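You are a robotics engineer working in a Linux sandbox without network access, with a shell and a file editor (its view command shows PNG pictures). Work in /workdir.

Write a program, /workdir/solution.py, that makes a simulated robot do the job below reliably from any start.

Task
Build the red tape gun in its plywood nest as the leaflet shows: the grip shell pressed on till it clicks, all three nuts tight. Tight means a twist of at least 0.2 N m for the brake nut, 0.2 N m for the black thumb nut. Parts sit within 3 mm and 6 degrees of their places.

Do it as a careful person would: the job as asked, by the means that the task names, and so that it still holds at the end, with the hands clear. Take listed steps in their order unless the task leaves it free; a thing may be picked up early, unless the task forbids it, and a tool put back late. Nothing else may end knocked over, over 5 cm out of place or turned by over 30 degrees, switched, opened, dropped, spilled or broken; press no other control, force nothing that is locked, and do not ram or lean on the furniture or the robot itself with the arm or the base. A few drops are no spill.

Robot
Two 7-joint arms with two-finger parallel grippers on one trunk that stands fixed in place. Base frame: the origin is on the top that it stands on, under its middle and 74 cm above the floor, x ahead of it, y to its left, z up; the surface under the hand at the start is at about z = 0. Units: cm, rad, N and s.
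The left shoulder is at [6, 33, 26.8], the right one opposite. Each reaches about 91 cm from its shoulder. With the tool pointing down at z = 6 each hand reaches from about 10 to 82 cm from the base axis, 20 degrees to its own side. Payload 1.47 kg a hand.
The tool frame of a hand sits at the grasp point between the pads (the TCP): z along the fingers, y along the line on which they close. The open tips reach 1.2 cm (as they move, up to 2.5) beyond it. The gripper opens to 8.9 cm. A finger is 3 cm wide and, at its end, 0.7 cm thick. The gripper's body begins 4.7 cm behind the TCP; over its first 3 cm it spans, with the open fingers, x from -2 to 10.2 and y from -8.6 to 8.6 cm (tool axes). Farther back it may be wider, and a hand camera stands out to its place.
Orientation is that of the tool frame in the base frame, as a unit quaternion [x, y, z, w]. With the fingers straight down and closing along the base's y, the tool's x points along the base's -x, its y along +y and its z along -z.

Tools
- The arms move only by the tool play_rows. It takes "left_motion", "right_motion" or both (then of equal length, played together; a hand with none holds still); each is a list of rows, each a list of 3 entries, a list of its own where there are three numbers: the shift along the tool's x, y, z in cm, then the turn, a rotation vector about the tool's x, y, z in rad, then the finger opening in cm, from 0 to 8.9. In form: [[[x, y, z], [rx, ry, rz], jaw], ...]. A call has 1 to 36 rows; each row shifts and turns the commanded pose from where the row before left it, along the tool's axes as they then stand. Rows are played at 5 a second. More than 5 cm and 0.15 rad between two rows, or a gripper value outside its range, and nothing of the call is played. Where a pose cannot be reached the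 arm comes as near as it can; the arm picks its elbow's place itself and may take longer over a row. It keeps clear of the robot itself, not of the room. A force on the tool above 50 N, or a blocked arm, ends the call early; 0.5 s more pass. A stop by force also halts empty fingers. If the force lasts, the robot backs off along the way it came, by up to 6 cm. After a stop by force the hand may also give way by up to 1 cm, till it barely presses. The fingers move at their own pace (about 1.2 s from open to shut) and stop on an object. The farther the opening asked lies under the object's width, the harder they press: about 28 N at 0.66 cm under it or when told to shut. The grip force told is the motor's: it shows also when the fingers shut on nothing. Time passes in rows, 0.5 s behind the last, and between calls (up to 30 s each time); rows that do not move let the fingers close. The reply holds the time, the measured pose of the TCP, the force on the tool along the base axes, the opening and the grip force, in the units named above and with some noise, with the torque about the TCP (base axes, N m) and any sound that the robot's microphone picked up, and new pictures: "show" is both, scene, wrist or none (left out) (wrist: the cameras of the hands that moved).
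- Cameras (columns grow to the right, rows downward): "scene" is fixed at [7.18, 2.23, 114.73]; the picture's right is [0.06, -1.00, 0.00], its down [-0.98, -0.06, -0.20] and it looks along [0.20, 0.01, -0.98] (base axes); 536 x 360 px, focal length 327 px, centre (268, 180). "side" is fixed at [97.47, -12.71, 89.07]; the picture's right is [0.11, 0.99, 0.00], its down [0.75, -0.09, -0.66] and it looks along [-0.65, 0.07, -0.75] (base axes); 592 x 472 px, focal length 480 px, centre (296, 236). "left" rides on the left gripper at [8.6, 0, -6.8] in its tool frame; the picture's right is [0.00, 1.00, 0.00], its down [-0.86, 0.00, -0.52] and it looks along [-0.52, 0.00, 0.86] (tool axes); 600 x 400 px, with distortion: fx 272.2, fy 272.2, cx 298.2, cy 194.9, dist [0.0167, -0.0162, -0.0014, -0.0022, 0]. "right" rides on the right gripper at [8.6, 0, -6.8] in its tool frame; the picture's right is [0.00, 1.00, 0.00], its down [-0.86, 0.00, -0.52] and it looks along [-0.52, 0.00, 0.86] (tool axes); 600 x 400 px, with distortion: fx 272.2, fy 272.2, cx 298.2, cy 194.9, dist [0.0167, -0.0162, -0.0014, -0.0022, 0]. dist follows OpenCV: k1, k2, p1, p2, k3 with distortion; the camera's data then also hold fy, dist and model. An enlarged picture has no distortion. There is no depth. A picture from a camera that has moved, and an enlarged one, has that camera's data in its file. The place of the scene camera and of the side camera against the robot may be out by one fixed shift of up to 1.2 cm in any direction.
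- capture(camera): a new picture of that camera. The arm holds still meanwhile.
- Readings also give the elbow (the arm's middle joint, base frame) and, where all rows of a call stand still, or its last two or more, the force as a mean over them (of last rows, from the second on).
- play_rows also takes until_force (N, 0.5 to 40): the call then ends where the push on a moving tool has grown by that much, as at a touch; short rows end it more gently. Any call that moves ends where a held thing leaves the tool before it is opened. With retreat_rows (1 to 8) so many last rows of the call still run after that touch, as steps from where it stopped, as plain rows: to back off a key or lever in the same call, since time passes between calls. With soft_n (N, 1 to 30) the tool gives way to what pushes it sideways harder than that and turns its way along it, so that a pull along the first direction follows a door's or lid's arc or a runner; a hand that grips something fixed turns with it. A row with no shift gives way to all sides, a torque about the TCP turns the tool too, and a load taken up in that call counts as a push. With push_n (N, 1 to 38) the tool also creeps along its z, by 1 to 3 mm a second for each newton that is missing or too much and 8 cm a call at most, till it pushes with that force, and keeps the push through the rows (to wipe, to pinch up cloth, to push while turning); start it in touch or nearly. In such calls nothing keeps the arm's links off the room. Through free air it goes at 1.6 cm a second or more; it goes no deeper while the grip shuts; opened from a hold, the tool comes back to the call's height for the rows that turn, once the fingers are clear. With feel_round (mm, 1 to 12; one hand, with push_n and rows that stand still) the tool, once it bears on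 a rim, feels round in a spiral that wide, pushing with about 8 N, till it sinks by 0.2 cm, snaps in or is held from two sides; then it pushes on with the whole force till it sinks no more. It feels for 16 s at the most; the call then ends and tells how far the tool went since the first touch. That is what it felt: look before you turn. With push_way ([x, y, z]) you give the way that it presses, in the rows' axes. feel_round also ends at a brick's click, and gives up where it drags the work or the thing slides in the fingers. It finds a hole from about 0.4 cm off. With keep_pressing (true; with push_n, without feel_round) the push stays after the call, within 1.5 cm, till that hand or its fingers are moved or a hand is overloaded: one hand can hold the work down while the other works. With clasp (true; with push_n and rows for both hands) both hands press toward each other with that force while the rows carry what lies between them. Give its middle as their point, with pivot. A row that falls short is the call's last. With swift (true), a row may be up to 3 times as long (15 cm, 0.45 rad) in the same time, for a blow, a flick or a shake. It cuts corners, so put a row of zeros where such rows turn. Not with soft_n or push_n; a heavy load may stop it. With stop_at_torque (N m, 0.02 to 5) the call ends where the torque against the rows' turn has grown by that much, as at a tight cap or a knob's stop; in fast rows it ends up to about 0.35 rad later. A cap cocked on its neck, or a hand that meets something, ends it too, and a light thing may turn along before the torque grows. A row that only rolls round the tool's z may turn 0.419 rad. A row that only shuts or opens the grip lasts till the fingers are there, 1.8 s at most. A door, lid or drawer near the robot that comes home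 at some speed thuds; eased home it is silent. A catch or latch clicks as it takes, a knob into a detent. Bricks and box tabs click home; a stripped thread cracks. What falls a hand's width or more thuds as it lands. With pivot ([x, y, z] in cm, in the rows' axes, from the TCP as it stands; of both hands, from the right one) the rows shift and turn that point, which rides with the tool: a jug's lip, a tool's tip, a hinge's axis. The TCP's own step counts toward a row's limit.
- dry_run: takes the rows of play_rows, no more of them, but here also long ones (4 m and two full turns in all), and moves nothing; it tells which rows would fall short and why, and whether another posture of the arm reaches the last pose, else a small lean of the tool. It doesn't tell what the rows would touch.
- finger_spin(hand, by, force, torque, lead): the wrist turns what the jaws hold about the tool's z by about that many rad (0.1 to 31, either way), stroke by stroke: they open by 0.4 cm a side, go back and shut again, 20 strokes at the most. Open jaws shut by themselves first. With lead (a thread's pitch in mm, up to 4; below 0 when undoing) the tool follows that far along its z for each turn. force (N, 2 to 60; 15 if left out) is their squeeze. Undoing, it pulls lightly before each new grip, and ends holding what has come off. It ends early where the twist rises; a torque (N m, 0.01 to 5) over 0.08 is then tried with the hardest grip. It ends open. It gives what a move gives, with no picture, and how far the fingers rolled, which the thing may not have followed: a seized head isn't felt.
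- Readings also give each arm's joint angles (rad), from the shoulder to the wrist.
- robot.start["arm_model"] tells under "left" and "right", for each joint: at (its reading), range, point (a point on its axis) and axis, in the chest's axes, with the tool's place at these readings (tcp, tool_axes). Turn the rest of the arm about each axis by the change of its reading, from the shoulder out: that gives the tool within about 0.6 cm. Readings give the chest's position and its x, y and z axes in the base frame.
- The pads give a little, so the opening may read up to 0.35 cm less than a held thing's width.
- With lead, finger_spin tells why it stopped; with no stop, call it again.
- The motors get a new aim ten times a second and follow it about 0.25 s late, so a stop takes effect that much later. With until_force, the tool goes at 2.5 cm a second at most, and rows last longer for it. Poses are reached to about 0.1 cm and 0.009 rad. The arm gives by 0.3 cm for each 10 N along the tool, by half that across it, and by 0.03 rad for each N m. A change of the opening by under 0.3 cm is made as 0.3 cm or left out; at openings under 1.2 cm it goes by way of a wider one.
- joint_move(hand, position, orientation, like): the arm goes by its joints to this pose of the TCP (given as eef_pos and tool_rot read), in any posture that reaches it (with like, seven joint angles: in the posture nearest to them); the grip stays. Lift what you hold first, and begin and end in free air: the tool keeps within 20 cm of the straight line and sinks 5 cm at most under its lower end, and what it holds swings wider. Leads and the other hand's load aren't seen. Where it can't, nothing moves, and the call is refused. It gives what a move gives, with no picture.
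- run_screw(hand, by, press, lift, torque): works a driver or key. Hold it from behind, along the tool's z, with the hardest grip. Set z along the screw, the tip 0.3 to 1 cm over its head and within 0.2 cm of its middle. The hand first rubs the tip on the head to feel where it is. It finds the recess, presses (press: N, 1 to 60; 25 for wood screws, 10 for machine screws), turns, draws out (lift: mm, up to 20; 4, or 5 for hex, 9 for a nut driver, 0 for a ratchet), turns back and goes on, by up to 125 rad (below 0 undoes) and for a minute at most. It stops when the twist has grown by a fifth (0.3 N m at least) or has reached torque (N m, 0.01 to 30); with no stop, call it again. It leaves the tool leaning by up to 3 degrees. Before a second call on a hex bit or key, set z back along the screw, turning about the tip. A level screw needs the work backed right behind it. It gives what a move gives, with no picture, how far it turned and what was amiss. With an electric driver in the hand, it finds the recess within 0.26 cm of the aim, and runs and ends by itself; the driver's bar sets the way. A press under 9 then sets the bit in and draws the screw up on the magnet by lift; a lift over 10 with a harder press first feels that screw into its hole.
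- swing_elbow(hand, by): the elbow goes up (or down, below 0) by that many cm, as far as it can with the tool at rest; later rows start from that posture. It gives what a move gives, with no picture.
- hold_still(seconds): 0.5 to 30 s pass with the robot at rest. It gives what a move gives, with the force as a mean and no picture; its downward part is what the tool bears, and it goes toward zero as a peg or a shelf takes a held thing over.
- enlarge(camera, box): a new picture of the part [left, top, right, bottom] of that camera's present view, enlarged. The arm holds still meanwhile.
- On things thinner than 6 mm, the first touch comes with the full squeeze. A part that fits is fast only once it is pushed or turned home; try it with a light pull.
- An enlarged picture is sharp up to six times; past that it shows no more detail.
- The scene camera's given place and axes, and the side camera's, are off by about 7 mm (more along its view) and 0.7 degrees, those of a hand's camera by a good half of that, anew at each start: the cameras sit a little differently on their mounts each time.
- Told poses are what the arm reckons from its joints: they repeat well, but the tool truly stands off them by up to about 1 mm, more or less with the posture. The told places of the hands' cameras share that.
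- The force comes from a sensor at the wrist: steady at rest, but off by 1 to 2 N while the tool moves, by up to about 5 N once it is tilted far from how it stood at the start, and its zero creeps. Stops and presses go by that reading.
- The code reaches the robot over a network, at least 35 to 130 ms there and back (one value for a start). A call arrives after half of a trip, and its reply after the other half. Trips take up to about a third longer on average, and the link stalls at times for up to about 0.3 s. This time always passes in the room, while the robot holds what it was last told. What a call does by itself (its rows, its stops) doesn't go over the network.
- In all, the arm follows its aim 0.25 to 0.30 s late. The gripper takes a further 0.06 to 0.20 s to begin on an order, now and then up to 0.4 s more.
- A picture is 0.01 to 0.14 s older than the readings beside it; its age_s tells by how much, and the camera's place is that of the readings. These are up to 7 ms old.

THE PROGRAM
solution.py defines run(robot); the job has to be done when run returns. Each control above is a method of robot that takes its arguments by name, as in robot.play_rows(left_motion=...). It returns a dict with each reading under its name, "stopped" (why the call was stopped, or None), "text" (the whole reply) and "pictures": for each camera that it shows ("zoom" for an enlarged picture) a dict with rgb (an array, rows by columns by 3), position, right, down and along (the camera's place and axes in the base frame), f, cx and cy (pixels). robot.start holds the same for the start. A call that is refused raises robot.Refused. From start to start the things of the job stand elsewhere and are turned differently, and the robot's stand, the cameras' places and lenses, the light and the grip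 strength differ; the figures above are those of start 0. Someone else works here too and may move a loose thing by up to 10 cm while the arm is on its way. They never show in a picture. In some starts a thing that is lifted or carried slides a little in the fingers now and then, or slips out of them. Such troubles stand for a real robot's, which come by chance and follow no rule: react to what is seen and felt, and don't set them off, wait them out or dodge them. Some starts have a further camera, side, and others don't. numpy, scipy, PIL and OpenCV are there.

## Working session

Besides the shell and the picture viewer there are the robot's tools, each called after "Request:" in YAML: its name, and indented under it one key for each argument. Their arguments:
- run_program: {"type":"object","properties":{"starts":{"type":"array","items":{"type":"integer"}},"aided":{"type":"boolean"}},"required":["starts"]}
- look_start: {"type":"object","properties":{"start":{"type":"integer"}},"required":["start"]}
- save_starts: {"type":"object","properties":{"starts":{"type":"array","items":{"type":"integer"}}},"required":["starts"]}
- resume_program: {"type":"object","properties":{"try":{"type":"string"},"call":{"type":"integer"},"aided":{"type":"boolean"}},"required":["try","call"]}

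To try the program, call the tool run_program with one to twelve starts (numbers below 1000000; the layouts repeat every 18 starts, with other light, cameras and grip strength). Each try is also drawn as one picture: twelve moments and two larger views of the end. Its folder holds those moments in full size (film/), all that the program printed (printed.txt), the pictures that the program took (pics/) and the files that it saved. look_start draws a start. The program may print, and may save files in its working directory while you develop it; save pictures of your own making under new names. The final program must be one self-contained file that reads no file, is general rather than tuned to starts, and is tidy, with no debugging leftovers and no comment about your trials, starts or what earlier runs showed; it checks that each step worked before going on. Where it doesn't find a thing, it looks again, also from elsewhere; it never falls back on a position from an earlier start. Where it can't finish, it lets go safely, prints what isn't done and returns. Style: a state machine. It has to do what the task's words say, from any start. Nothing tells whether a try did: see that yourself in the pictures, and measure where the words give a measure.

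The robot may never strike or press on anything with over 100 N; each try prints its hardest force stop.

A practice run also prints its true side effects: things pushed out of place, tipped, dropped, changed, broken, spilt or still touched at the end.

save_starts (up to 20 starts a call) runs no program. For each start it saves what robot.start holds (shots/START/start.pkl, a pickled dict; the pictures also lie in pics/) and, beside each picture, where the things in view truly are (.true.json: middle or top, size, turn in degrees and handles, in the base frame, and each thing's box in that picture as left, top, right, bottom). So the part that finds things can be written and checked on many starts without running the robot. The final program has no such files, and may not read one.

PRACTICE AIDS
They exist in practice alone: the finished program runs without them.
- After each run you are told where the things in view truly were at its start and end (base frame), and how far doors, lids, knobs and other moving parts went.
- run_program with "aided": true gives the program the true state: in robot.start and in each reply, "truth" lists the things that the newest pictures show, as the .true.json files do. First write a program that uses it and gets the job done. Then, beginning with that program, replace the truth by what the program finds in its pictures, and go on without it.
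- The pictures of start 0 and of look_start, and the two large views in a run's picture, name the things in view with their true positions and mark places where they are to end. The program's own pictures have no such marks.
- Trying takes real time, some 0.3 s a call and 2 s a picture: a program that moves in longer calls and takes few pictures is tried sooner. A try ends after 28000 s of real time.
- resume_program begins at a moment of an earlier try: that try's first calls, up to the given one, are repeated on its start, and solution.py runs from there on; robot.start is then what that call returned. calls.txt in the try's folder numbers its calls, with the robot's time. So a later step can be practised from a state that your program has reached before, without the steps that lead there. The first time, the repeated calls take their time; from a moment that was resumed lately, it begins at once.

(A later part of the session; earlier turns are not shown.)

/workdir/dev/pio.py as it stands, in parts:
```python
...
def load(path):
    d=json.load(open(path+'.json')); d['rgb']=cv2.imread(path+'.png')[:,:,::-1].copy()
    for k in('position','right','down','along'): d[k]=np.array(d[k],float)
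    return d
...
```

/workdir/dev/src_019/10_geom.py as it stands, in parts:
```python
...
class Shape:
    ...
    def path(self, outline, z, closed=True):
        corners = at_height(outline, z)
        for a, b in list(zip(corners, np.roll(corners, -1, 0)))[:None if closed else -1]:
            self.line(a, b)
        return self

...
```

```bash
cd /workdir && sed -n 305,335p runs/020_start8/out.txt | cut -c1-220; sed -n 458,496p runs/020_start8/out.txt | cut -c1-220; echo; sed -n 183,258p runs/020_start3/out.txt | cut -c1-200; echo; sed -n 88,106p runs/020_start6/out.txt | cut -c1-220
```

```text
   fit black thumb nut v147 s=0.63 d=[-0.1  -0.04  0.04] r=[0.004] all: 0.63@0.0 0.63@0.0 0.15@0.7
[568 t=1235.8 cpu=134] next_part black thumb nut
[568 t=1235.8 cpu=134] choose_part brake pad
[568 t=1235.8 cpu=134] approach brake pad
   pick left w=3.60 tilt=0.00 aside=0.00 overlap=0.40 tcp=[22.  73.2  4. ] -> set_down
[570 t=1241.4 cpu=135] locate brake pad
   fit brake pad v149 s=0.78 d=[0.01 0.07 0.01] r=[-0. -0.  0.]
   fit brake pad v150 s=0.77 d=[-0.02 -0.05  0.  ] r=[ 0. -0.  0.]
[573 t=1242.8 cpu=136] grasp brake pad
[577 t=1248.9 cpu=136] set_down brake pad
   fit brake pad v151 s=0.71 d=[0.01 0.01 0.01] r=[-0.003  0.     0.   ]
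   fit brake pad v151 s=0.71 d=[-0.    0.01  0.02] r=[-0.005 -0.001 -0.   ]
   mv l to z=4.10 err=[-0.09 -0.02 -0.03] rot=[ 0.002 -0.002 -0.002] F=[0.  0.  0.4] w=3.37 
   mv l to z=2.50 err=[-0.07  0.01  0.02] rot=[ 0.002 -0.    -0.002] F=[0.2 0.3 1.3] w=3.37 TOUCH
   mv l to z=9.51 err=[-0.01 -0.03 -0.01] rot=[-0.    -0.002 -0.   ] F=[-0.1 -0.2  0.6] w=4.25 
[584 t=1264.1 cpu=136] approach brake pad
   pick right w=3.60 tilt=0.00 aside=0.00 overlap=0.26 tcp=[32.  -1.2  2.6] -> carry
[588 t=1279.6 cpu=138] locate brake pad
   fit brake pad v152 s=0.69 d=[ 0.13 -0.09 -0.02] r=[ 0.001 -0.     0.   ]
   fit brake pad v153 s=0.60 d=[-0.01 -0.   -0.02] r=[ 0.001 -0.001  0.001]
[591 t=1281.0 cpu=138] grasp brake pad
[595 t=1286.9 cpu=138] carry brake pad
   SOUND heard thud
   mv r to z=13.59 err=[ 1.97 -5.59 -0.09] rot=[-0.003  0.003 -0.07 ] F=[-0.3 -0.4  0.2] w=0.0 stopped in row 13 (right hand): the held thing left the tool; the commanded pose is now the measured one
TROUBLE brake pad carry the right arm was stopped on its way: stopped in row 13 (right hand): the held thing left the tool; the comman
Trouble in carry: the right arm was stopped on its way: stopped in row 13 (right hand): the held thing left the tool; the commanded pose is now the measured one
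[597 t=1290.4 cpu=139] recover brake pad
[599 t=1293.9 cpu=139] seek brake pad
   confirm brake pad [29.9 21.8  1.6] 0.87 (array([29.9, 22. ,  1. ]), array([-0.  ,  0.45,  0.89])) v159 2s
   search brake pad (array([29.9, 22. ,  1. ]), 0.47) 3
[620 t=1334.5 cpu=142] approach brake pad
[799 t=1592.6 cpu=161] choose_part brass washer
[799 t=1592.6 cpu=161] approach brass washer
   pick left w=2.20 tilt=0.00 aside=0.00 overlap=0.40 tcp=[21.7 61.4  4.1] -> set_down
[805 t=1607.8 cpu=162] locate brass washer
   fit brass washer v202 s=0.77 d=[ 0.04  0.07 -0.  ] r=[ 0. -0.  0.]
   fit brass washer v203 s=0.73 d=[-0.02  0.   -0.  ] r=[ 0. -0.  0.]
[808 t=1609.2 cpu=163] grasp brass washer
[812 t=1615.2 cpu=163] set_down brass washer
   fit brass washer v204 s=0.65 d=[-0.04  0.    0.01] r=[-0.002 -0.     0.   ]
   fit brass washer v204 s=0.66 d=[-0.06  0.    0.03] r=[-0.006 -0.004 -0.   ]
   mv l to z=4.21 err=[-0.06  0.03 -0.02] rot=[-0.    -0.002 -0.002] F=[-0.4  0.5  0.3] w=2.2 
   mv l to z=2.61 err=[-0.07  0.03 -0.03] rot=[-0.    -0.002  0.   ] F=[-0.1  0.6  0.5] w=2.2 
   mv l to z=9.58 err=[-0.04  0.01  0.02] rot=[0. 0. 0.] F=[-0.3 -0.1 -0.2] w=2.88 
[819 t=1630.0 cpu=163] approach brass washer
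   pick right w=2.20 tilt=0.00 aside=0.00 overlap=0.26 tcp=[32.  -1.2  2.7] -> carry
[823 t=1645.0 cpu=165] locate brass washer
   fit brass washer v205 s=0.67 d=[ 0.06  0.03 -0.01] r=[ 0. -0.  0.]
   fit brass washer v206 s=0.50 d=[-0.01 -0.08 -0.01] r=[ 0. -0. -0.]
[826 t=1646.4 cpu=165] grasp brass washer
   mv r to z=9.70 err=[ 0.04 -0.01 -0.01] rot=[0. 0. 0.] F=[-0.2  0.  -0.1] w=0.0 stopped in row 6 (right hand): the held thing left the tool; the commanded pose is now the measured one
TROUBLE brass washer grasp the right arm was stopped on its way: stopped in row 6 (right hand): the held thing left the tool; the command
Trouble in grasp: the right arm was stopped on its way: stopped in row 6 (right hand): the held thing left the tool; the commanded pose is now the measured one
[830 t=1652.0 cpu=165] recover brass washer
[832 t=1655.4 cpu=165] seek brass washer
   confirm brass washer [32.2 -1.   0.2] 0.79 (array([32.2, -1. ,  0.2]), array([-0.,  0.,  1.])) v212 1s
   search brass washer (array([32.2, -1. ,  0.2]), 0.0) 2
[850 t=1686.9 cpu=167] approach brass washer
   pick right w=2.20 tilt=-0.00 aside=0.00 overlap=0.24 tcp=[32.2 -1.   2.7] -> carry
[852 t=1694.8 cpu=169] locate brass washer
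   fit brass washer v213 s=0.71 d=[ 0.01 -0.04 -0.01] r=[ 0. -0. -0.]
   fit brass washer v214 s=0.50 d=[ 0.01 -0.   -0.01] r=[ 0. -0. -0.]
[855 t=1696.2 cpu=169] grasp brass washer
[859 t=1702.1 cpu=169] carry brass washer
   mv r to z=13.61 err=[ 0.3  -0.19 -0.06] rot=[-0.004  0.007 -0.009] F=[ 0.3 -0.3  0.1] w=0.0 stopped in row 15 (right hand): the held thing left the tool; the commanded pose is now the measured one
TROUBLE brass washer carry the right arm was stopped on its way: stopped in row 15 (right hand): the held thing left the tool; the comman
Trouble in carry: the right arm was stopped on its way: stopped in row 15 (right hand): the held thing left the tool; the commanded pose is now the measured one
[861 t=1705.8 cpu=169] recover brass washer
[863 t=1708.9 cpu=169] seek brass washer
   confirm brass washer [30.9 25.5  0.2] 0.0 False v220 0s

[509 t=964.7 cpu=135] choose_part spacer sleeve
[509 t=964.7 cpu=135] approach spacer sleeve
   pick right w=1.30 tilt=-0.97 aside=0.50 overlap=0.50 tcp=[49.1  8.1  3.3] -> carry
[511 t=978.4 cpu=142] locate spacer sleeve
   fit spacer sleeve v147 s=0.64 d=[-0.1   0.   -0.01] r=[ 0.    -0.     0.006]
   fit spacer sleeve v148 s=0.67 d=[ 0.05 -0.02 -0.01] r=[ 0. -0.  0.]
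[514 t=979.8 cpu=142] approach spacer sleeve
TROUBLE spacer sleeve approach no hand can take the spacer sleeve
Trouble in approach: no hand can take the spacer sleeve
[514 t=979.8 cpu=148] recover spacer sleeve
[516 t=989.0 cpu=148] seek spacer sleeve
   confirm spacer sleeve [51.2  7.9  0.7] 0.81 (array([51.1,  7.9,  0.7]), array([ 0.09,  1.  , -0.  ])) v154 3s
   search spacer sleeve (array([51.1,  7.9,  0.7]), 1.57) 6
[537 t=1034.1 cpu=154] approach spacer sleeve
   pick left w=1.30 tilt=-0.77 aside=0.50 overlap=0.50 tcp=[48.8  7.6  3.1] -> set_down
[539 t=1044.0 cpu=158] locate spacer sleeve
   fit spacer sleeve v155 s=0.64 d=[-0.03  0.02 -0.02] r=[-0.  0. -0.]
   fit spacer sleeve v156 s=0.62 d=[-0.01 -0.   -0.02] r=[-0.  0. -0.]
[542 t=1045.4 cpu=158] approach spacer sleeve
TROUBLE spacer sleeve approach no hand can take the spacer sleeve
Trouble in approach: no hand can take the spacer sleeve
[542 t=1045.4 cpu=164] recover spacer sleeve
[544 t=1054.6 cpu=164] seek spacer sleeve
   confirm spacer sleeve [51.1  7.9  0.7] 0.79 (array([51.1,  7.9,  0.6]), array([-0.16,  0.99, -0.  ])) v162 4s
   search spacer sleeve (array([51.1,  7.9,  0.6]), 1.57) 5
[562 t=1091.9 cpu=170] approach spacer sleeve
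   pick left w=1.30 tilt=-1.27 aside=0.50 overlap=0.58 tcp=[49.6  8.3  3.3] -> set_down
[564 t=1105.1 cpu=176] locate spacer sleeve
   fit spacer sleeve v163 s=0.70 d=[-0.04 -0.03 -0.01] r=[ 0.    -0.     0.002]
[565 t=1105.1 cpu=176] approach spacer sleeve
TROUBLE spacer sleeve approach no hand can take the spacer sleeve
Trouble in approach: no hand can take the spacer sleeve
[565 t=1105.1 cpu=183] recover spacer sleeve
[567 t=1115.1 cpu=183] seek spacer sleeve
   confirm spacer sleeve [51.2  7.9  0.7] 0.85 (array([51.1,  7.9,  0.6]), array([-0.16,  0.99,  0.  ])) v169 3s
   search spacer sleeve (array([51.1,  7.9,  0.6]), 1.57) 5
[585 t=1153.2 cpu=189] approach spacer sleeve
   pick left w=1.30 tilt=-1.27 aside=0.50 overlap=0.54 tcp=[49.5  8.3  3.3] -> set_down
[587 t=1165.7 cpu=196] locate spacer sleeve
   fit spacer sleeve v170 s=0.69 d=[-0.02 -0.05 -0.01] r=[ 0. -0.  0.]
[588 t=1165.7 cpu=196] approach spacer sleeve
TROUBLE spacer sleeve approach no hand can take the spacer sleeve
Trouble in approach: no hand can take the spacer sleeve
[588 t=1165.7 cpu=203] recover spacer sleeve
[590 t=1176.0 cpu=203] seek spacer sleeve
   confirm spacer sleeve [51.2  7.9  0.7] 0.79 (array([51.1,  7.9,  0.6]), array([-0.12,  0.99,  0.  ])) v176 4s
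   search spacer sleeve (array([51.1,  7.9,  0.6]), 1.57) 7
[608 t=1214.5 cpu=210] approach spacer sleeve
   pick left w=1.30 tilt=1.27 aside=-0.50 overlap=0.66 tcp=[49.5  8.2  3.3] -> set_down
[610 t=1229.7 cpu=216] locate spacer sleeve
   fit spacer sleeve v177 s=0.76 d=[-0.03 -0.07  0.  ] r=[-0.     0.    -0.001]
   fit spacer sleeve v178 s=0.76 d=[-0.04 -0.02 -0.01] r=[-0.     0.    -0.002]
[613 t=1231.0 cpu=217] approach spacer sleeve
TROUBLE spacer sleeve approach no hand can take the spacer sleeve
Trouble in approach: no hand can take the spacer sleeve
[613 t=1231.0 cpu=223] recover spacer sleeve
[615 t=1240.4 cpu=223] seek spacer sleeve
   confirm spacer sleeve [51.1  7.8  0.6] 0.75 (array([51.1,  7.9,  0.7]), array([-0.,  1., -0.])) v184 3s
   search spacer sleeve (array([51.1,  7.9,  0.7]), 1.57) 10
[633 t=1278.3 cpu=233] approach spacer sleeve
   pick left w=1.30 tilt=-0.77 aside=0.50 overlap=0.86 tcp=[48.8  7.9  3. ] -> set_down
[635 t=1289.0 cpu=237] locate spacer sleeve
   fit spacer sleeve v185 s=0.72 d=[-0.01  0.03 -0.02] r=[-0.     0.     0.005]
   fit spacer sleeve v186 s=0.74 d=[-0.02 -0.01 -0.01] r=[-0.  0.  0.]
[638 t=1290.5 cpu=237] grasp spacer sleeve
[642 t=1296.9 cpu=237] set_down spacer sleeve
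   fit spacer sleeve v187 s=0.62 d=[-0.01  0.02  0.02] r=[-0.003 -0.004  0.009]
   fit spacer sleeve v187 s=0.64 d=[-0.02  0.01  0.02] r=[-0.005 -0.008  0.01 ]
   mv l to z=6.78 err=[ 0.01 -0.01  0.01] rot=[-0.003  0.001  0.   ] F=[ 0.4 -1.6 -0.2] w=1.2 
   mv l to z=5.18 err=[-0.02  0.04  0.01] rot=[-0.003  0.003  0.   ] F=[ 0.5 -1.9 -0.2] w=1.2 
   mv l to z=12.20 err=[0.03 0.04 0.05] rot=[0. 0. 0.] F=[ 0.5 -2.  -0.5] w=2.03 
[758 t=1318.2 cpu=241] seek spacer sleeve
   confirm spacer sleeve [ 14.  -11.2   2.6] 0.81 (array([ 14. , -11.1,   2.6]), array([ 0., -0.,  1.])) v193 3s
   search spacer sleeve (array([ 14. , -11.1,   2.6]), 0.0) 3
[790 t=1368.7 cpu=245] approach spacer sleeve
   pick left w=1.30 tilt=-0.00 aside=0.00 overlap=2.02 tcp=[ 14.  -11.1   5.7] -> carry

   fit tape wiper v74 s=0.57 d=[ 0.1   0.   -0.01] r=[0.029] all: 0.57@-0.0 0.57@-0.0 0.27@0.8 0.25@1.1 0.23@1.9 0.22@2.2
[272 t=537.8 cpu=68] next_part tape wiper
[272 t=537.8 cpu=68] choose_part tape guide
[272 t=537.8 cpu=68] approach tape guide
   pick left w=4.54 tilt=-0.30 aside=1.00 overlap=2.82 tcp=[14.7 27.7  4.2] -> set_down
[278 t=549.0 cpu=68] locate tape guide
   fit tape guide v76 s=0.67 d=[ 0.05 -0.07 -0.01] r=[ 0.001 -0.    -0.011]
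   fit tape guide v77 s=0.67 d=[-0.02  0.01 -0.02] r=[ 0.001  0.    -0.002]
[281 t=549.9 cpu=68] grasp tape guide
TROUBLE tape guide grasp the fingers met something on their way to the tape guide
Trouble in grasp: the fingers met something on their way to the tape guide
[283 t=551.8 cpu=68] recover tape guide
[285 t=554.8 cpu=68] seek tape guide
   confirm tape guide [14.2 27.8  2.5] 0.63 (array([14.2, 27.8,  2.5]), array([-0., -0.,  1.])) v83 5s
   search tape guide (array([14.2, 27.8,  2.5]), 0.0) 6
[307 t=595.3 cpu=74] approach tape guide
TROUBLE tape guide approach no hand can take the tape guide
Trouble in approach: no hand can take the tape guide
[382 t=621.3 cpu=78] recover tape guide
```

View /workdir/runs/020_start8/film.png

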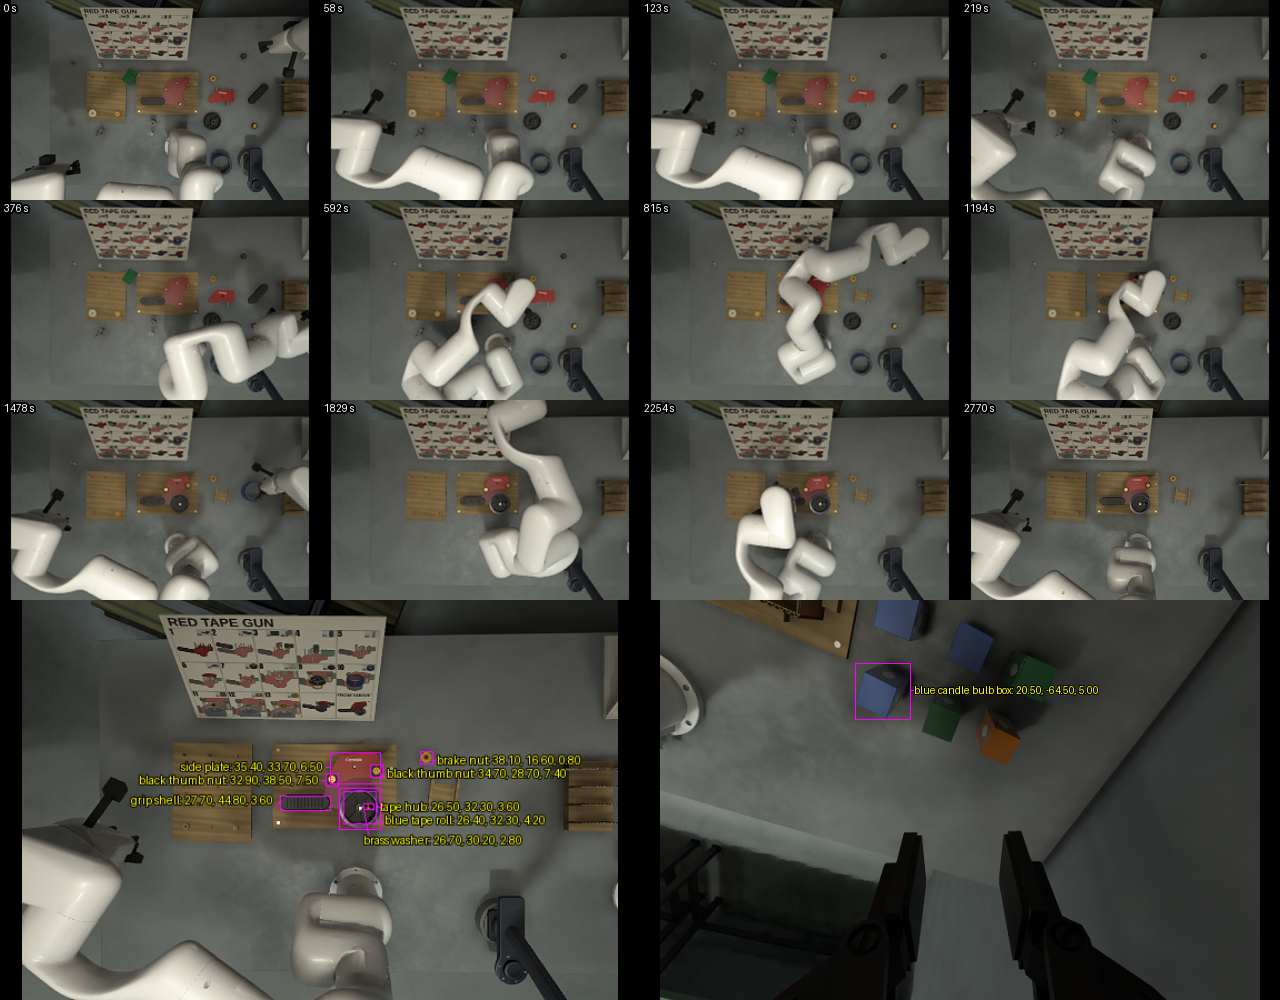

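```bash
cd /workdir && cat dev/pio.py | head -40; cat > dev/calls.py <<'EOF'
import sys,pickle,numpy as np
np.set_printoptions(suppress=True,linewidth=200,precision=2)
def log(run):
    L=[]; f=open(f'{run}/log.pkl','rb')
    while True:
        try: L.append(pickle.load(f))
        except EOFError: return L
if __name__=='__main__':
    run,a,b=sys.argv[1],int(sys.argv[2]),int(sys.argv[3])
    for name,k,q in log(run):
        if a<q.get('n',-1)<=b:
            h=k.get('hand') or k.get('camera') or ('left' if 'left_motion' in k else 'right')
            if name=='dry_run': print(q['n'],name,h,len(k[h+'_motion']),q['text'][:int(sys.argv[4]) if len(sys.argv)>4 else 100].replace('\n',' | ')); continue
            if h+'_eef_pos' not in q: print(q['n'],name); continue
            rows=k.get(h+'_motion')
            print(q['n'],name,h,f"t={q['t']}",len(rows) if rows else '',{x:y for x,y in k.items() if 'motion' not in x and x not in('show','hand')},q[h+'_eef_pos'],'F',q[h+'_force'],'w',q[h+'_gripper_width'],'g',q[h+'_grip_force'],'el',q[h+'_elbow'],(q.get('stopped') or '')[:150],q.get('heard',''))
EOF
python dev/calls.py runs/020_start8 588 597; python dev/calls.py runs/020_start8 620 640;  python dev/calls.py runs/020_start8 824 830; python dev/calls.py runs/020_start8 853 861; python dev/calls.py runs/020_start6 276 312 260
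```

```text
import json,cv2,numpy as np
def load(path):
    d=json.load(open(path+'.json')); d['rgb']=cv2.imread(path+'.png')[:,:,::-1].copy()
    for k in('position','right','down','along'): d[k]=np.array(d[k],float)
    return d
def rect(p,z,x0,x1,y0,y1,s):
    # rows: x descending, cols: y descending
    xs=np.arange(x1,x0,-1/s); ys=np.arange(y1,y0,-1/s)
    X=np.stack(np.broadcast_arrays(xs[:,None],ys[None,:],z),-1)-p['position']
    a=X@p['along']; u=p['cx']+p['f']*(X@p['right'])/a; v=p['cy']+p['f']*(X@p['down'])/a
    return cv2.remap(p['rgb'],u.astype(np.float32),v.astype(np.float32),cv2.INTER_CUBIC)
import pickle,glob,os
def log(run):
    out=[]
    with open(f'{run}/log.pkl','rb') as f:
        while True:
            try: out.append(pickle.load(f))
            except EOFError: break
    return out
def zooms(run):
    """(picture, last readings, hand) of each enlarge call"""
    files=sorted(glob.glob(f'{run}/pics/*_zoom.png'),key=lambda f:int(os.path.basename(f).split('_')[0])); out=[]; last=None; i=0
    for name,k,r in log(run):
        if 'left_eef_pos' in r: last=r
        if name=='enlarge' and 'refused' not in r:
            p=dict(r['pictures']['zoom']); p['file']=files[i]; p['rgb']=cv2.imread(files[i])[:,:,::-1].copy(); i+=1
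            out.append((p,last,k['camera']))
    return out
589 enlarge
590 play_rows right t=1281.0 3 {} [32.2, -1.34, 3.62] F [-0.4, -0.3, 0.2] w 4.8 g 0.1 el [13.99, -26.19, 54.7]  
591 enlarge
592 play_rows right t=1282.2 2 {} [32.19, -1.34, 3.11] F [-0.2, -0.5, 0.1] w 4.8 g 0.0 el [14.41, -26.02, 54.5]  
593 play_rows right t=1283.4 3 {'until_force': 5.0} [32.19, -1.34, 2.57] F [-0.4, -0.2, 0.1] w 4.8 g 0.0 el [14.81, -25.68, 54.31]  
594 play_rows right t=1285.0 2 {} [32.21, -1.32, 2.6] F [-0.5, -0.3, 0.4] w 3.37 g 27.9 el [14.81, -25.68, 54.31]  
595 play_rows right t=1286.9 6 {} [32.23, -1.3, 9.56] F [-0.5, -0.3, 0.3] w 3.37 g 27.9 el [10.1, -28.58, 56.01]  
596 dry_run right 5 every row is in reach
597 play_rows right t=1290.4 17 {} [28.53, 26.62, 13.5] F [-0.3, -0.4, 0.2] w 0.0 g 17.9 el [17.81, -13.81, 46.22] stopped in row 13 (right hand): the held thing left the tool; the commanded pose is now the measured one thud
621 dry_run left 8 every row is in reach
622 play_rows left t=1345.7 21 {} [21.91, 73.95, 35.94] F [-0.4, -0.2, 0.4] w 4.25 g 0.0 el [4.8, 35.3, 56.49]  
623 dry_run right 11 every row is in reach
624 play_rows right t=1352.0 28 {} [31.86, 21.12, 10.01] F [-0.2, -0.5, 0.3] w 4.75 g 0.0 el [19.5, -17.22, 48.1]  
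625 enlarge
626 play_rows right t=1353.4 3 {} [31.03, 21.45, 5.78] F [-0.1, -0.3, 0.4] w 4.75 g 0.0 el [20.1, -16.01, 46.81]  
627 enlarge
628 play_rows right t=1354.6 2 {} [30.89, 21.59, 5.38] F [-0.5, -0.2, 0.3] w 4.75 g 0.0 el [20.1, -15.9, 46.62]  
629 play_rows right t=1356.7 7 {'until_force': 5.0} [30.45, 21.77, 3.22] F [-0.2, -0.1, 0.1] w 4.75 g 0.0 el [20.4, -15.21, 45.81]  
630 play_rows right t=1358.3 2 {} [30.41, 21.81, 3.37] F [-1.7, 1.5, 2.6] w 3.56 g 28.5 el [20.49, -15.28, 45.93]  
631 play_rows right t=1360.1 6 {} [31.89, 21.09, 10.15] F [-0.2, -0.1, 0.3] w 3.56 g 28.4 el [19.5, -17.41, 48.31]  
632 dry_run right 8 right hand would fall short: row 6, 7, 8 (row 6: the arm would meet the other arm; short by 12.2 cm 
633 dry_run right 7 right hand would fall short: row 2, 3, 4, 5, 6, 7 (row 2: the arm is stretched; short by 1.7 cm and 
634 dry_run right 8 right hand would fall short: row 6, 7, 8 (row 6: the arm would meet the other arm; short by 8.4 cm a
635 dry_run right 7 right hand would fall short: row 2, 3, 4, 5, 6, 7 (row 2: the arm is stretched; short by 1.7 cm and 
636 dry_run right 7 every row is in reach
637 play_rows right t=1367.2 28 {} [26.08, 31.41, 13.37] F [-0.2, 0.0, 0.1] w 3.56 g 28.3 el [20.42, -16.6, 47.09]  
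638 enlarge
639 enlarge
640 play_rows right t=1368.6 2 {} [25.96, 31.39, 12.64] F [-0.4, -0.3, 0.1] w 3.56 g 28.2 el [20.21, -16.5, 47.08]  
825 play_rows right t=1646.4 3 {} [32.04, -1.28, 3.89] F [-0.1, 0.0, 0.3] w 3.43 g 0.0 el [10.18, -23.39, 54.59]  
826 enlarge
827 play_rows right t=1647.6 2 {} [32.04, -1.22, 3.34] F [-0.4, -0.1, 0.3] w 3.43 g 0.2 el [10.3, -22.89, 54.51]  
828 play_rows right t=1648.8 3 {'until_force': 5.0} [31.99, -1.33, 2.67] F [-0.3, 0.0, 0.4] w 3.43 g 0.1 el [10.39, -22.39, 54.29]  
829 play_rows right t=1650.4 2 {} [32.0, -1.32, 2.7] F [-0.1, 0.0, 1.1] w 2.2 g 28.3 el [10.41, -22.5, 54.3]  
830 play_rows right t=1652.0 6 {} [32.02, -1.32, 9.69] F [-0.2, 0.0, -0.1] w 0.0 g 14.0 el [9.39, -28.47, 56.0] stopped in row 6 (right hand): the held thing left the tool; the commanded pose is now the measured one 
854 play_rows right t=1696.2 3 {} [32.22, -1.07, 3.84] F [-0.3, -0.1, 0.1] w 3.41 g 0.2 el [5.51, -19.5, 53.29]  
855 enlarge
856 play_rows right t=1697.4 2 {} [32.17, -1.05, 3.3] F [0.1, 0.0, 0.1] w 3.41 g 0.0 el [5.49, -19.0, 53.1]  
857 play_rows right t=1698.6 3 {'until_force': 5.0} [32.24, -1.05, 2.59] F [-0.2, -0.4, 0.3] w 3.41 g 0.0 el [5.63, -18.3, 52.71]  
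858 play_rows right t=1700.2 2 {} [32.24, -1.06, 2.59] F [-0.1, -0.4, 0.3] w 2.05 g 28.2 el [5.63, -18.3, 52.71]  
859 play_rows right t=1702.1 6 {} [32.22, -1.0, 9.64] F [-0.1, -0.3, -0.1] w 2.05 g 27.8 el [6.71, -25.69, 55.7]  
860 dry_run right 5 every row is in reach
861 play_rows right t=1705.8 16 {} [26.76, 32.1, 13.55] F [0.3, -0.3, 0.1] w 0.0 g 22.6 el [20.49, -9.91, 38.69] stopped in row 15 (right hand): the held thing left the tool; the commanded pose is now the measured one 
277 dry_run left 9 every row is in reach
278 play_rows left t=549.0 24 {} [14.65, 27.6, 11.28] F [-0.3, 0.0, -0.5] w 5.68 g 0.0 el [-18.29, 38.09, 43.22]  
279 enlarge
280 play_rows left t=549.9 2 {} [14.61, 27.62, 10.85] F [-0.3, -0.1, -0.6] w 5.68 g 0.1 el [-18.17, 38.1, 43.4]  
281 enlarge
282 play_rows left t=550.8 2 {} [14.63, 27.61, 10.87] F [-0.2, 0.0, -0.6] w 5.68 g 0.0 el [-18.19, 38.1, 43.3]  
283 play_rows left t=551.8 18 {'until_force': 5.0} [14.66, 27.59, 10.75] F [-0.1, 0.0, -0.6] w 5.68 g 0.1 el [-18.1, 38.1, 43.51]  
284 play_rows left t=552.8 2 {} [14.66, 27.59, 10.76] F [-0.1, 0.0, -0.6] w 5.68 g 0.1 el [-18.12, 38.08, 43.4]  
285 play_rows left t=554.8 6 {} [14.7, 27.65, 17.76] F [-0.3, 0.1, -0.8] w 5.68 g 0.0 el [-19.02, 37.58, 42.32]  
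286 dry_run left 8 every row is in reach
287 play_rows left t=559.5 20 {} [22.11, 74.08, 35.86] F [0.0, 0.1, -0.6] w 5.68 g 0.1 el [2.6, 36.48, 56.21]  
288 dry_run right 11 every row is in reach
289 play_rows right t=567.1 35 {} [19.42, 18.59, 25.91] F [-0.1, -0.1, 0.4] w 5.76 g 0.1 el [10.99, -22.99, 54.38]  
290 enlarge
291 dry_run right 4 every row is in reach
292 play_rows right t=570.1 11 {} [24.82, 27.33, 25.91] F [-0.1, -0.3, 0.6] w 5.76 g 0.0 el [16.11, -14.31, 47.6]  
293 enlarge
294 dry_run right 4 every row is in reach
295 play_rows right t=573.1 11 {} [19.91, 18.83, 25.98] F [0.0, 0.0, 0.6] w 5.76 g 0.0 el [10.81, -22.81, 54.39]  
296 enlarge
297 dry_run right 11 every row is in reach
298 play_rows right t=581.6 35 {} [22.04, -74.05, 35.97] F [0.0, 0.0, 0.5] w 5.76 g 0.1 el [3.73, -35.78, 56.3]  
299 dry_run left 10 every row is in reach
300 play_rows left t=586.9 23 {} [14.23, 19.17, 17.25] F [0.1, 0.0, -0.5] w 5.68 g 0.1 el [-14.99, 50.11, 39.11]  
301 enlarge
302 dry_run left 6 every row is in reach
303 play_rows left t=591.5 19 {} [21.98, 31.83, 17.57] F [0.1, -0.2, -0.4] w 5.68 g 0.1 el [-20.19, 25.6, 38.91]  
304 enlarge
305 dry_run left 5 every row is in reach
306 play_rows left t=595.3 15 {} [18.92, 20.41, 17.5] F [0.3, 0.1, -0.5] w 5.68 g 0.1 el [-17.49, 42.41, 42.4]  
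307 enlarge
308 dry_run left 9 every row is in reach
309 play_rows left t=605.0 21 {} [21.84, 74.01, 36.07] F [0.3, -0.4, -0.8] w 5.68 g 0.0 el [2.91, 35.99, 56.2]  
310 dry_run right 12 right hand would fall short: row 10, 11, 12 (row 10: the arm would meet the other arm; short by 1.8 cm and 0.017 rad; no clear posture reaches the last pose from here; it does with the tool turned by [0.454, -0.209, -0.157] rad about the base axes)
311 dry_run right 3 every row is in reach
312 play_rows right t=606.7 4 {} [22.07, -74.05, 35.96] F [-0.1, 0.2, 0.5] w 5.76 g 0.0 el [3.71, -35.8, 56.29]  
```

```bash
cd /workdir && python - <<'EOF'
import sys; sys.path.insert(0,'dev')
from calls import *
for name,k,q in log('runs/020_start6'):
    if q.get('n') in (277,282,283): print(q['n'],q['text'][:1500]); print()
EOF
python dev/calls.py runs/020_start6 312 382 330 | cut -c1-330
```

```text
277 every row is in reach

282 t: 550.8
left_eef_pos: [14.63, 27.61, 10.87]
left_tool_rot: [0.969, -0.199, -0.146, -0.03]
left_force: [-0.2, 0.0, -0.6]
left_torque: [0.03, -0.01, 0.01]
left_gripper_width: 5.68
left_grip_force: 0.0
left_joint angles: [0.269, -1.152, 0.286, 3.126, 0.246, 1.463, -0.122]
left_elbow: [-18.19, 38.1, 43.3]
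left hand out of reach, approached as far as the arm can: row 1 (row 1: the arm would meet the robot's body; short by 2.9 cm and 0.017 rad)
right_eef_pos: [21.93, -74.02, 35.9]
right_tool_rot: [0.98, 0.197, 0.0, 0.0]
right_force: [-0.1, -0.1, 0.5]
right_torque: [-0.01, -0.02, 0.01]
right_gripper_width: 5.76
right_grip_force: 0.1
right_joint angles: [-0.379, -0.176, -0.74, 1.801, -0.12, 1.471, -1.496]
right_elbow: [3.51, -35.81, 56.29]
left joints allow a turn about the tool's z of: [0.698, -0.175]
chest position: [-0.0, 0.01, 26.8]
chest axes: [[1.0, 0.0, 0.0], [0.0, 1.0, 0.0], [0.0, 0.0, 1.0]]

283 t: 551.8
left_eef_pos: [14.66, 27.59, 10.75]
left_tool_rot: [0.969, -0.199, -0.146, -0.03]
left_force: [-0.1, 0.0, -0.6]
left_torque: [0.01, 0.0, 0.03]
left_gripper_width: 5.68
left_grip_force: 0.1
left_joint angles: [0.269, -1.147, 0.288, 3.128, 0.248, 1.456, -0.122]
left_elbow: [-18.1, 38.1, 43.51]
left hand out of reach, approached as far as the arm can: row 2 (row 2: the arm would meet the robot's body; short by 0.4 cm and 0.0 rad)
right_eef_pos: [21.93, -74.02, 35.9]
right_tool_rot: [0.98, 0.197, 0.0, 0.0]
right_force: [-0.1, -0.2, 0.6]
right_torque: [0.0, -0.03, 0.0]
right_gripper_width: 5.76
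right_grip_force: 0.1
right_joint angles: [-0.379, -0.176, -0.74, 1.801, -0.12, 1.471, -1.496]
right_elbow: [3.51, -35.81, 56.29]
left joints allow a turn about the tool's z of: [0.698, 0.0]
chest position: [-0.0, 0.01, 26.8]
chest axes: [[1.0, 0.0, 0.0], [0.0, 1.0, 0.0], [0.0, 0.0, 1.0]]

313 dry_run left 9 left hand would fall short: row 9 (row 9: the arm would meet the robot's body; short by 6.6 cm and 0.0 rad; no clear posture reaches the last pose from here; it does with the tool turned by [0.454, -0.209, -0.157] rad about the base axes)
314 dry_run left 3 every row is in reach
315 play_rows left t=608.4 4 {} [21.98, 74.03, 36.06] F [0.1, -0.2, -0.8] w 5.68 g 0.1 el [2.92, 36.09, 56.29]  
316 dry_run right 12 right hand would fall short: row 6, 7, 8, 10, 11, 12 (row 6: the arm is stretched; short by 6.5 cm and 0.052 rad; no clear posture reaches the last pose from here)
317 dry_run right 12 right hand would fall short: row 6, 7, 8, 10, 11, 12 (row 6: the arm is stretched; short by 6.8 cm and 0.052 rad; no clear posture reaches the last pose from here)
318 dry_run right 12 right hand would fall short: row 12 (row 12: the arm would meet the robot's body; short by 5.1 cm and 0.0 rad; no clear posture reaches the last pose from here; it does with the tool turned by [0.087, -0.436, -0.262] rad about the base axes)
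319 dry_run right 12 right hand would fall short: row 12 (row 12: the arm would meet the robot's body; short by 5.2 cm and 0.0 rad; no clear posture reaches the last pose from here; it does with the tool turned by [0.087, -0.436, -0.262] rad about the base axes)
320 dry_run right 12 right hand would fall short: row 6, 7, 8, 10, 11, 12 (row 6: the arm is stretched; short by 6.4 cm and 0.052 rad; no clear posture reaches the last pose from here; it does with the tool turned by [0.087, -0.436, -0.262] rad about the base axes)
321 dry_run right 12 right hand would fall short: row 12 (row 12: the arm would meet the robot's body; short by 4.7 cm and 0.0 rad; no clear posture reaches the last pose from here; it does with the tool turned by [0.175, -0.07, -0.192] rad about the base axes)
322 dry_run right 12 right hand would fall short: row 12 (row 12: the arm would meet the robot's body; short by 4.7 cm and 0.0 rad; no clear posture reaches the last pose from here; it does with the tool turned by [0.175, -0.07, -0.192] rad about the base axes)
323 dry_run right 12 right hand would fall short: row 6, 7, 8, 10, 11, 12 (row 6: the arm is stretched; short by 5.8 cm and 0.052 rad; no clear posture reaches the last pose from here; it does with the tool turned by [0.175, -0.07, -0.192] rad about the base axes)
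324 dry_run right 3 every row is in reach
325 play_rows right t=611.0 4 {} [22.07, -74.05, 35.96] F [0.0, 0.1, 0.5] w 5.76 g 0.0 el [3.71, -35.8, 56.29]  
326 dry_run left 9 left hand would fall short: row 8, 9 (row 8: the arm would meet the robot's body; short by 4.9 cm and 0.0 rad; no clear posture reaches the last pose from here)
327 dry_run left 9 left hand would fall short: row 8, 9 (row 8: the arm would meet the robot's body; short by 19.0 cm and 0.0 rad; no clear posture reaches the last pose from here)
328 dry_run left 9 left hand would fall short: row 9 (row 9: the arm would meet the robot's body; short by 5.0 cm and 0.0 rad; no clear posture reaches the last pose from here; it does with the tool turned by [0.087, -0.436, -0.262] rad about the base axes)
329 dry_run left 9 left hand would fall short: row 9 (row 9: the arm would meet the robot's body; short by 5.0 cm and 0.0 rad; no clear posture reaches the last pose from here; it does with the tool turned by [0.087, -0.436, -0.262] rad about the base axes)
330 dry_run left 9 left hand would fall short: row 9 (row 9: the arm would meet the robot's body; short by 5.0 cm and 0.0 rad; no clear posture reaches the last pose from here; it does with the tool turned by [0.087, -0.436, -0.262] rad about the base axes)
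331 dry_run left 9 left hand would fall short: row 9 (row 9: the arm would meet the robot's body; short by 5.0 cm and 0.0 rad; no clear posture reaches the last pose from here; it does with the tool turned by [0.087, -0.436, -0.262] rad about the base axes)
332 dry_run left 9 left hand would fall short: row 9 (row 9: the arm would meet the robot's body; short by 4.5 cm and 0.0 rad; no clear posture reaches the last pose from here; it does with the tool turned by [0.175, -0.07, -0.192] rad about the base axes)
333 dry_run left 9 left hand would fall short: row 9 (row 9: the arm would meet the robot's body; short by 4.5 cm and 0.0 rad; no clear posture reaches the last pose from here; it does with the tool turned by [0.175, -0.07, -0.192] rad about the base axes)
334 dry_run left 9 left hand would fall short: row 9 (row 9: the arm would meet the robot's body; short by 4.5 cm and 0.0 rad; no clear posture reaches the last pose from here; it does with the tool turned by [0.175, -0.07, -0.192] rad about the base axes)
335 dry_run left 9 left hand would fall short: row 9 (row 9: the arm would meet the robot's body; short by 4.5 cm and 0.0 rad; no clear posture reaches the last pose from here; it does with the tool turned by [0.175, -0.07, -0.192] rad about the base axes)
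336 dry_run left 3 every row is in reach
337 play_rows left t=613.5 4 {} [21.98, 74.03, 36.06] F [0.2, -0.2, -0.7] w 5.68 g 0.0 el [2.92, 36.09, 56.29]  
338 dry_run right 12 right hand would fall short: row 7, 10, 11, 12 (row 7: the arm is stretched; short by 3.0 cm and 0.017 rad; no clear posture reaches the last pose from here)
339 dry_run right 12 right hand would fall short: row 12 (row 12: the arm would meet the robot's body; short by 6.7 cm and 0.0 rad; no clear posture reaches the last pose from here; it does with the tool turned by [0.401, -0.175, -0.297] rad about the base axes)
340 dry_run right 12 right hand would fall short: row 12 (row 12: the arm would meet the robot's body; short by 6.7 cm and 0.0 rad; no clear posture reaches the last pose from here; it does with the tool turned by [0.401, -0.175, -0.297] rad about the base axes)
341 dry_run right 12 right hand would fall short: row 7, 10, 11, 12 (row 7: the arm is stretched; short by 2.0 cm and 0.017 rad; no clear posture reaches the last pose from here; it does with the tool turned by [0.401, -0.175, -0.297] rad about the base axes)
342 dry_run right 12 right hand would fall short: row 12 (row 12: the arm would meet the robot's body; short by 6.7 cm and 0.0 rad; another posture of the arm reaches the last pose)
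343 dry_run right 12 right hand would fall short: row 12 (row 12: the arm would meet the robot's body; short by 6.7 cm and 0.0 rad; another posture of the arm reaches the last pose)
344 dry_run right 12 right hand would fall short: row 7, 10, 11, 12 (row 7: the arm is stretched; short by 3.0 cm and 0.017 rad; another posture of the arm reaches the last pose)
345 dry_run right 3 every row is in reach
346 play_rows right t=615.9 4 {} [21.91, -73.99, 35.95] F [0.1, 0.1, 0.5] w 5.76 g 0.2 el [3.59, -35.8, 56.3]  
347 dry_run left 9 left hand would fall short: row 8, 9 (row 8: the arm would meet the robot's body; short by 6.2 cm and 0.0 rad; no clear posture reaches the last pose from here)
348 dry_run left 9 left hand would fall short: row 9 (row 9: the arm would meet the robot's body; short by 6.4 cm and 0.0 rad; no clear posture reaches the last pose from here; it does with the tool turned by [0.401, -0.175, -0.297] rad about the base axes)
349 dry_run left 9 left hand would fall short: row 9 (row 9: the arm would meet the robot's body; short by 6.4 cm and 0.0 rad; no clear posture reaches the last pose from here; it does with the tool turned by [0.401, -0.175, -0.297] rad about the base axes)
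350 dry_run left 9 left hand would fall short: row 9 (row 9: the arm would meet the robot's body; short by 6.4 cm and 0.0 rad; no clear posture reaches the last pose from here; it does with the tool turned by [0.401, -0.175, -0.297] rad about the base axes)
351 dry_run left 9 left hand would fall short: row 9 (row 9: the arm would meet the robot's body; short by 6.4 cm and 0.0 rad; no clear posture reaches the last pose from here; it does with the tool turned by [0.401, -0.175, -0.297] rad about the base axes)
352 dry_run left 9 left hand would fall short: row 9 (row 9: the arm would meet the robot's body; short by 6.4 cm and 0.0 rad; no clear posture reaches the last pose from here; it does with the tool turned by [0.192, -0.087, -0.14] rad about the base axes)
353 dry_run left 9 left hand would fall short: row 9 (row 9: the arm would meet the robot's body; short by 6.4 cm and 0.0 rad; no clear posture reaches the last pose from here; it does with the tool turned by [0.192, -0.087, -0.14] rad about the base axes)
354 dry_run left 9 left hand would fall short: row 9 (row 9: the arm would meet the robot's body; short by 6.4 cm and 0.0 rad; no clear posture reaches the last pose from here; it does with the tool turned by [0.192, -0.087, -0.14] rad about the base axes)
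355 dry_run left 9 left hand would fall short: row 9 (row 9: the arm would meet the robot's body; short by 6.4 cm and 0.0 rad; no clear posture reaches the last pose from here; it does with the tool turned by [0.192, -0.087, -0.14] rad about the base axes)
356 dry_run left 3 every row is in reach
357 play_rows left t=618.4 4 {} [21.98, 74.03, 36.06] F [0.2, -0.3, -0.8] w 5.68 g 0.0 el [2.92, 36.09, 56.29]  
358 dry_run right 12 right hand would fall short: row 12 (row 12: the arm would meet the robot's body; short by 6.7 cm and 0.0 rad; no clear posture reaches the last pose from here)
359 dry_run right 12 right hand would fall short: row 12 (row 12: the arm would meet the robot's body; short by 6.7 cm and 0.0 rad; no clear posture reaches the last pose from here)
360 dry_run right 12 right hand would fall short: row 10, 11, 12 (row 10: the arm would meet the other arm; short by 2.9 cm and 0.052 rad; no clear posture reaches the last pose from here)
361 dry_run right 12 right hand would fall short: row 12 (row 12: the arm would meet the robot's body; short by 6.7 cm and 0.0 rad; no clear posture reaches the last pose from here; it does with the tool turned by [0.122, -0.052, -0.227] rad about the base axes)
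362 dry_run right 12 right hand would fall short: row 12 (row 12: the arm would meet the robot's body; short by 6.7 cm and 0.0 rad; no clear posture reaches the last pose from here; it does with the tool turned by [0.122, -0.052, -0.227] rad about the base axes)
363 dry_run right 12 right hand would fall short: row 10, 11, 12 (row 10: the arm would meet the other arm; short by 2.6 cm and 0.035 rad; no clear posture reaches the last pose from here; it does with the tool turned by [0.122, -0.052, -0.227] rad about the base axes)
364 dry_run right 12 right hand would fall short: row 10, 11, 12 (row 10: the arm would meet the other arm; short by 3.2 cm and 0.052 rad; no clear posture reaches the last pose from here)
365 dry_run right 12 right hand would fall short: row 12 (row 12: the arm would meet the robot's body; short by 6.7 cm and 0.0 rad; no clear posture reaches the last pose from here; it does with the tool turned by [0.175, 0.122, -0.157] rad about the base axes)
366 dry_run right 12 right hand would fall short: row 12 (row 12: the arm would meet the robot's body; short by 6.7 cm and 0.0 rad; no clear posture reaches the last pose from here; it does with the tool turned by [0.175, 0.122, -0.157] rad about the base axes)
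367 dry_run right 12 right hand would fall short: row 10, 11, 12 (row 10: the arm would meet the other arm; short by 2.3 cm and 0.035 rad; no clear posture reaches the last pose from here; it does with the tool turned by [0.175, 0.122, -0.157] rad about the base axes)
368 dry_run right 3 every row is in reach
369 play_rows right t=621.3 4 {} [21.94, -73.99, 36.07] F [0.1, 0.0, 0.4] w 5.76 g 0.1 el [3.29, -35.67, 56.28]  
370 dry_run left 9 left hand would fall short: row 9 (row 9: the arm would meet the robot's body; short by 6.6 cm and 0.0 rad; no clear posture reaches the last pose from here)
371 dry_run left 9 left hand would fall short: row 8, 9 (row 8: the arm would meet the robot's body; short by 5.0 cm and 0.0 rad; no clear posture reaches the last pose from here)
372 dry_run left 9 left hand would fall short: row 9 (row 9: the arm would meet the robot's body; short by 6.6 cm and 0.0 rad; no clear posture reaches the last pose from here)
373 dry_run left 9 left hand would fall short: row 8, 9 (row 8: the arm would meet the robot's body; short by 18.2 cm and 0.0 rad; no clear posture reaches the last pose from here)
374 dry_run left 9 left hand would fall short: row 9 (row 9: the arm would meet the robot's body; short by 6.6 cm and 0.0 rad; no clear posture reaches the last pose from here)
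375 dry_run left 9 left hand would fall short: row 9 (row 9: the arm would meet the robot's body; short by 6.6 cm and 0.0 rad; no clear posture reaches the last pose from here)
376 dry_run left 9 left hand would fall short: row 9 (row 9: the arm would meet the robot's body; short by 6.7 cm and 0.0 rad; no clear posture reaches the last pose from here)
377 dry_run left 9 left hand would fall short: row 9 (row 9: the arm would meet the robot's body; short by 6.6 cm and 0.0 rad; no clear posture reaches the last pose from here)
378 dry_run left 9 left hand would fall short: row 8, 9 (row 8: the arm would meet the robot's body; short by 18.2 cm and 0.0 rad; no clear posture reaches the last pose from here)
379 dry_run left 9 left hand would fall short: row 9 (row 9: the arm would meet the robot's body; short by 6.6 cm and 0.0 rad; no clear posture reaches the last pose from here; it does with the tool turned by [0.122, -0.052, -0.227] rad about the base axes)
380 dry_run left 9 left hand would fall short: row 9 (row 9: the arm would meet the robot's body; short by 6.6 cm and 0.0 rad; no clear posture reaches the last pose from here; it does with the tool turned by [0.122, -0.052, -0.227] rad about the base axes)
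381 dry_run left 9 left hand would fall short: row 9 (row 9: the arm would meet the robot's body; short by 6.6 cm and 0.0 rad; no clear posture reaches the last pose from here; it does with the tool turned by [0.122, -0.052, -0.227] rad about the base axes)
382 dry_run left 9 left hand would fall short: row 9 (row 9: the arm would meet the robot's body; short by 6.6 cm and 0.0 rad; no clear posture reaches the last pose from here; it does with the tool turned by [0.122, -0.052, -0.227] rad about the base axes)
```

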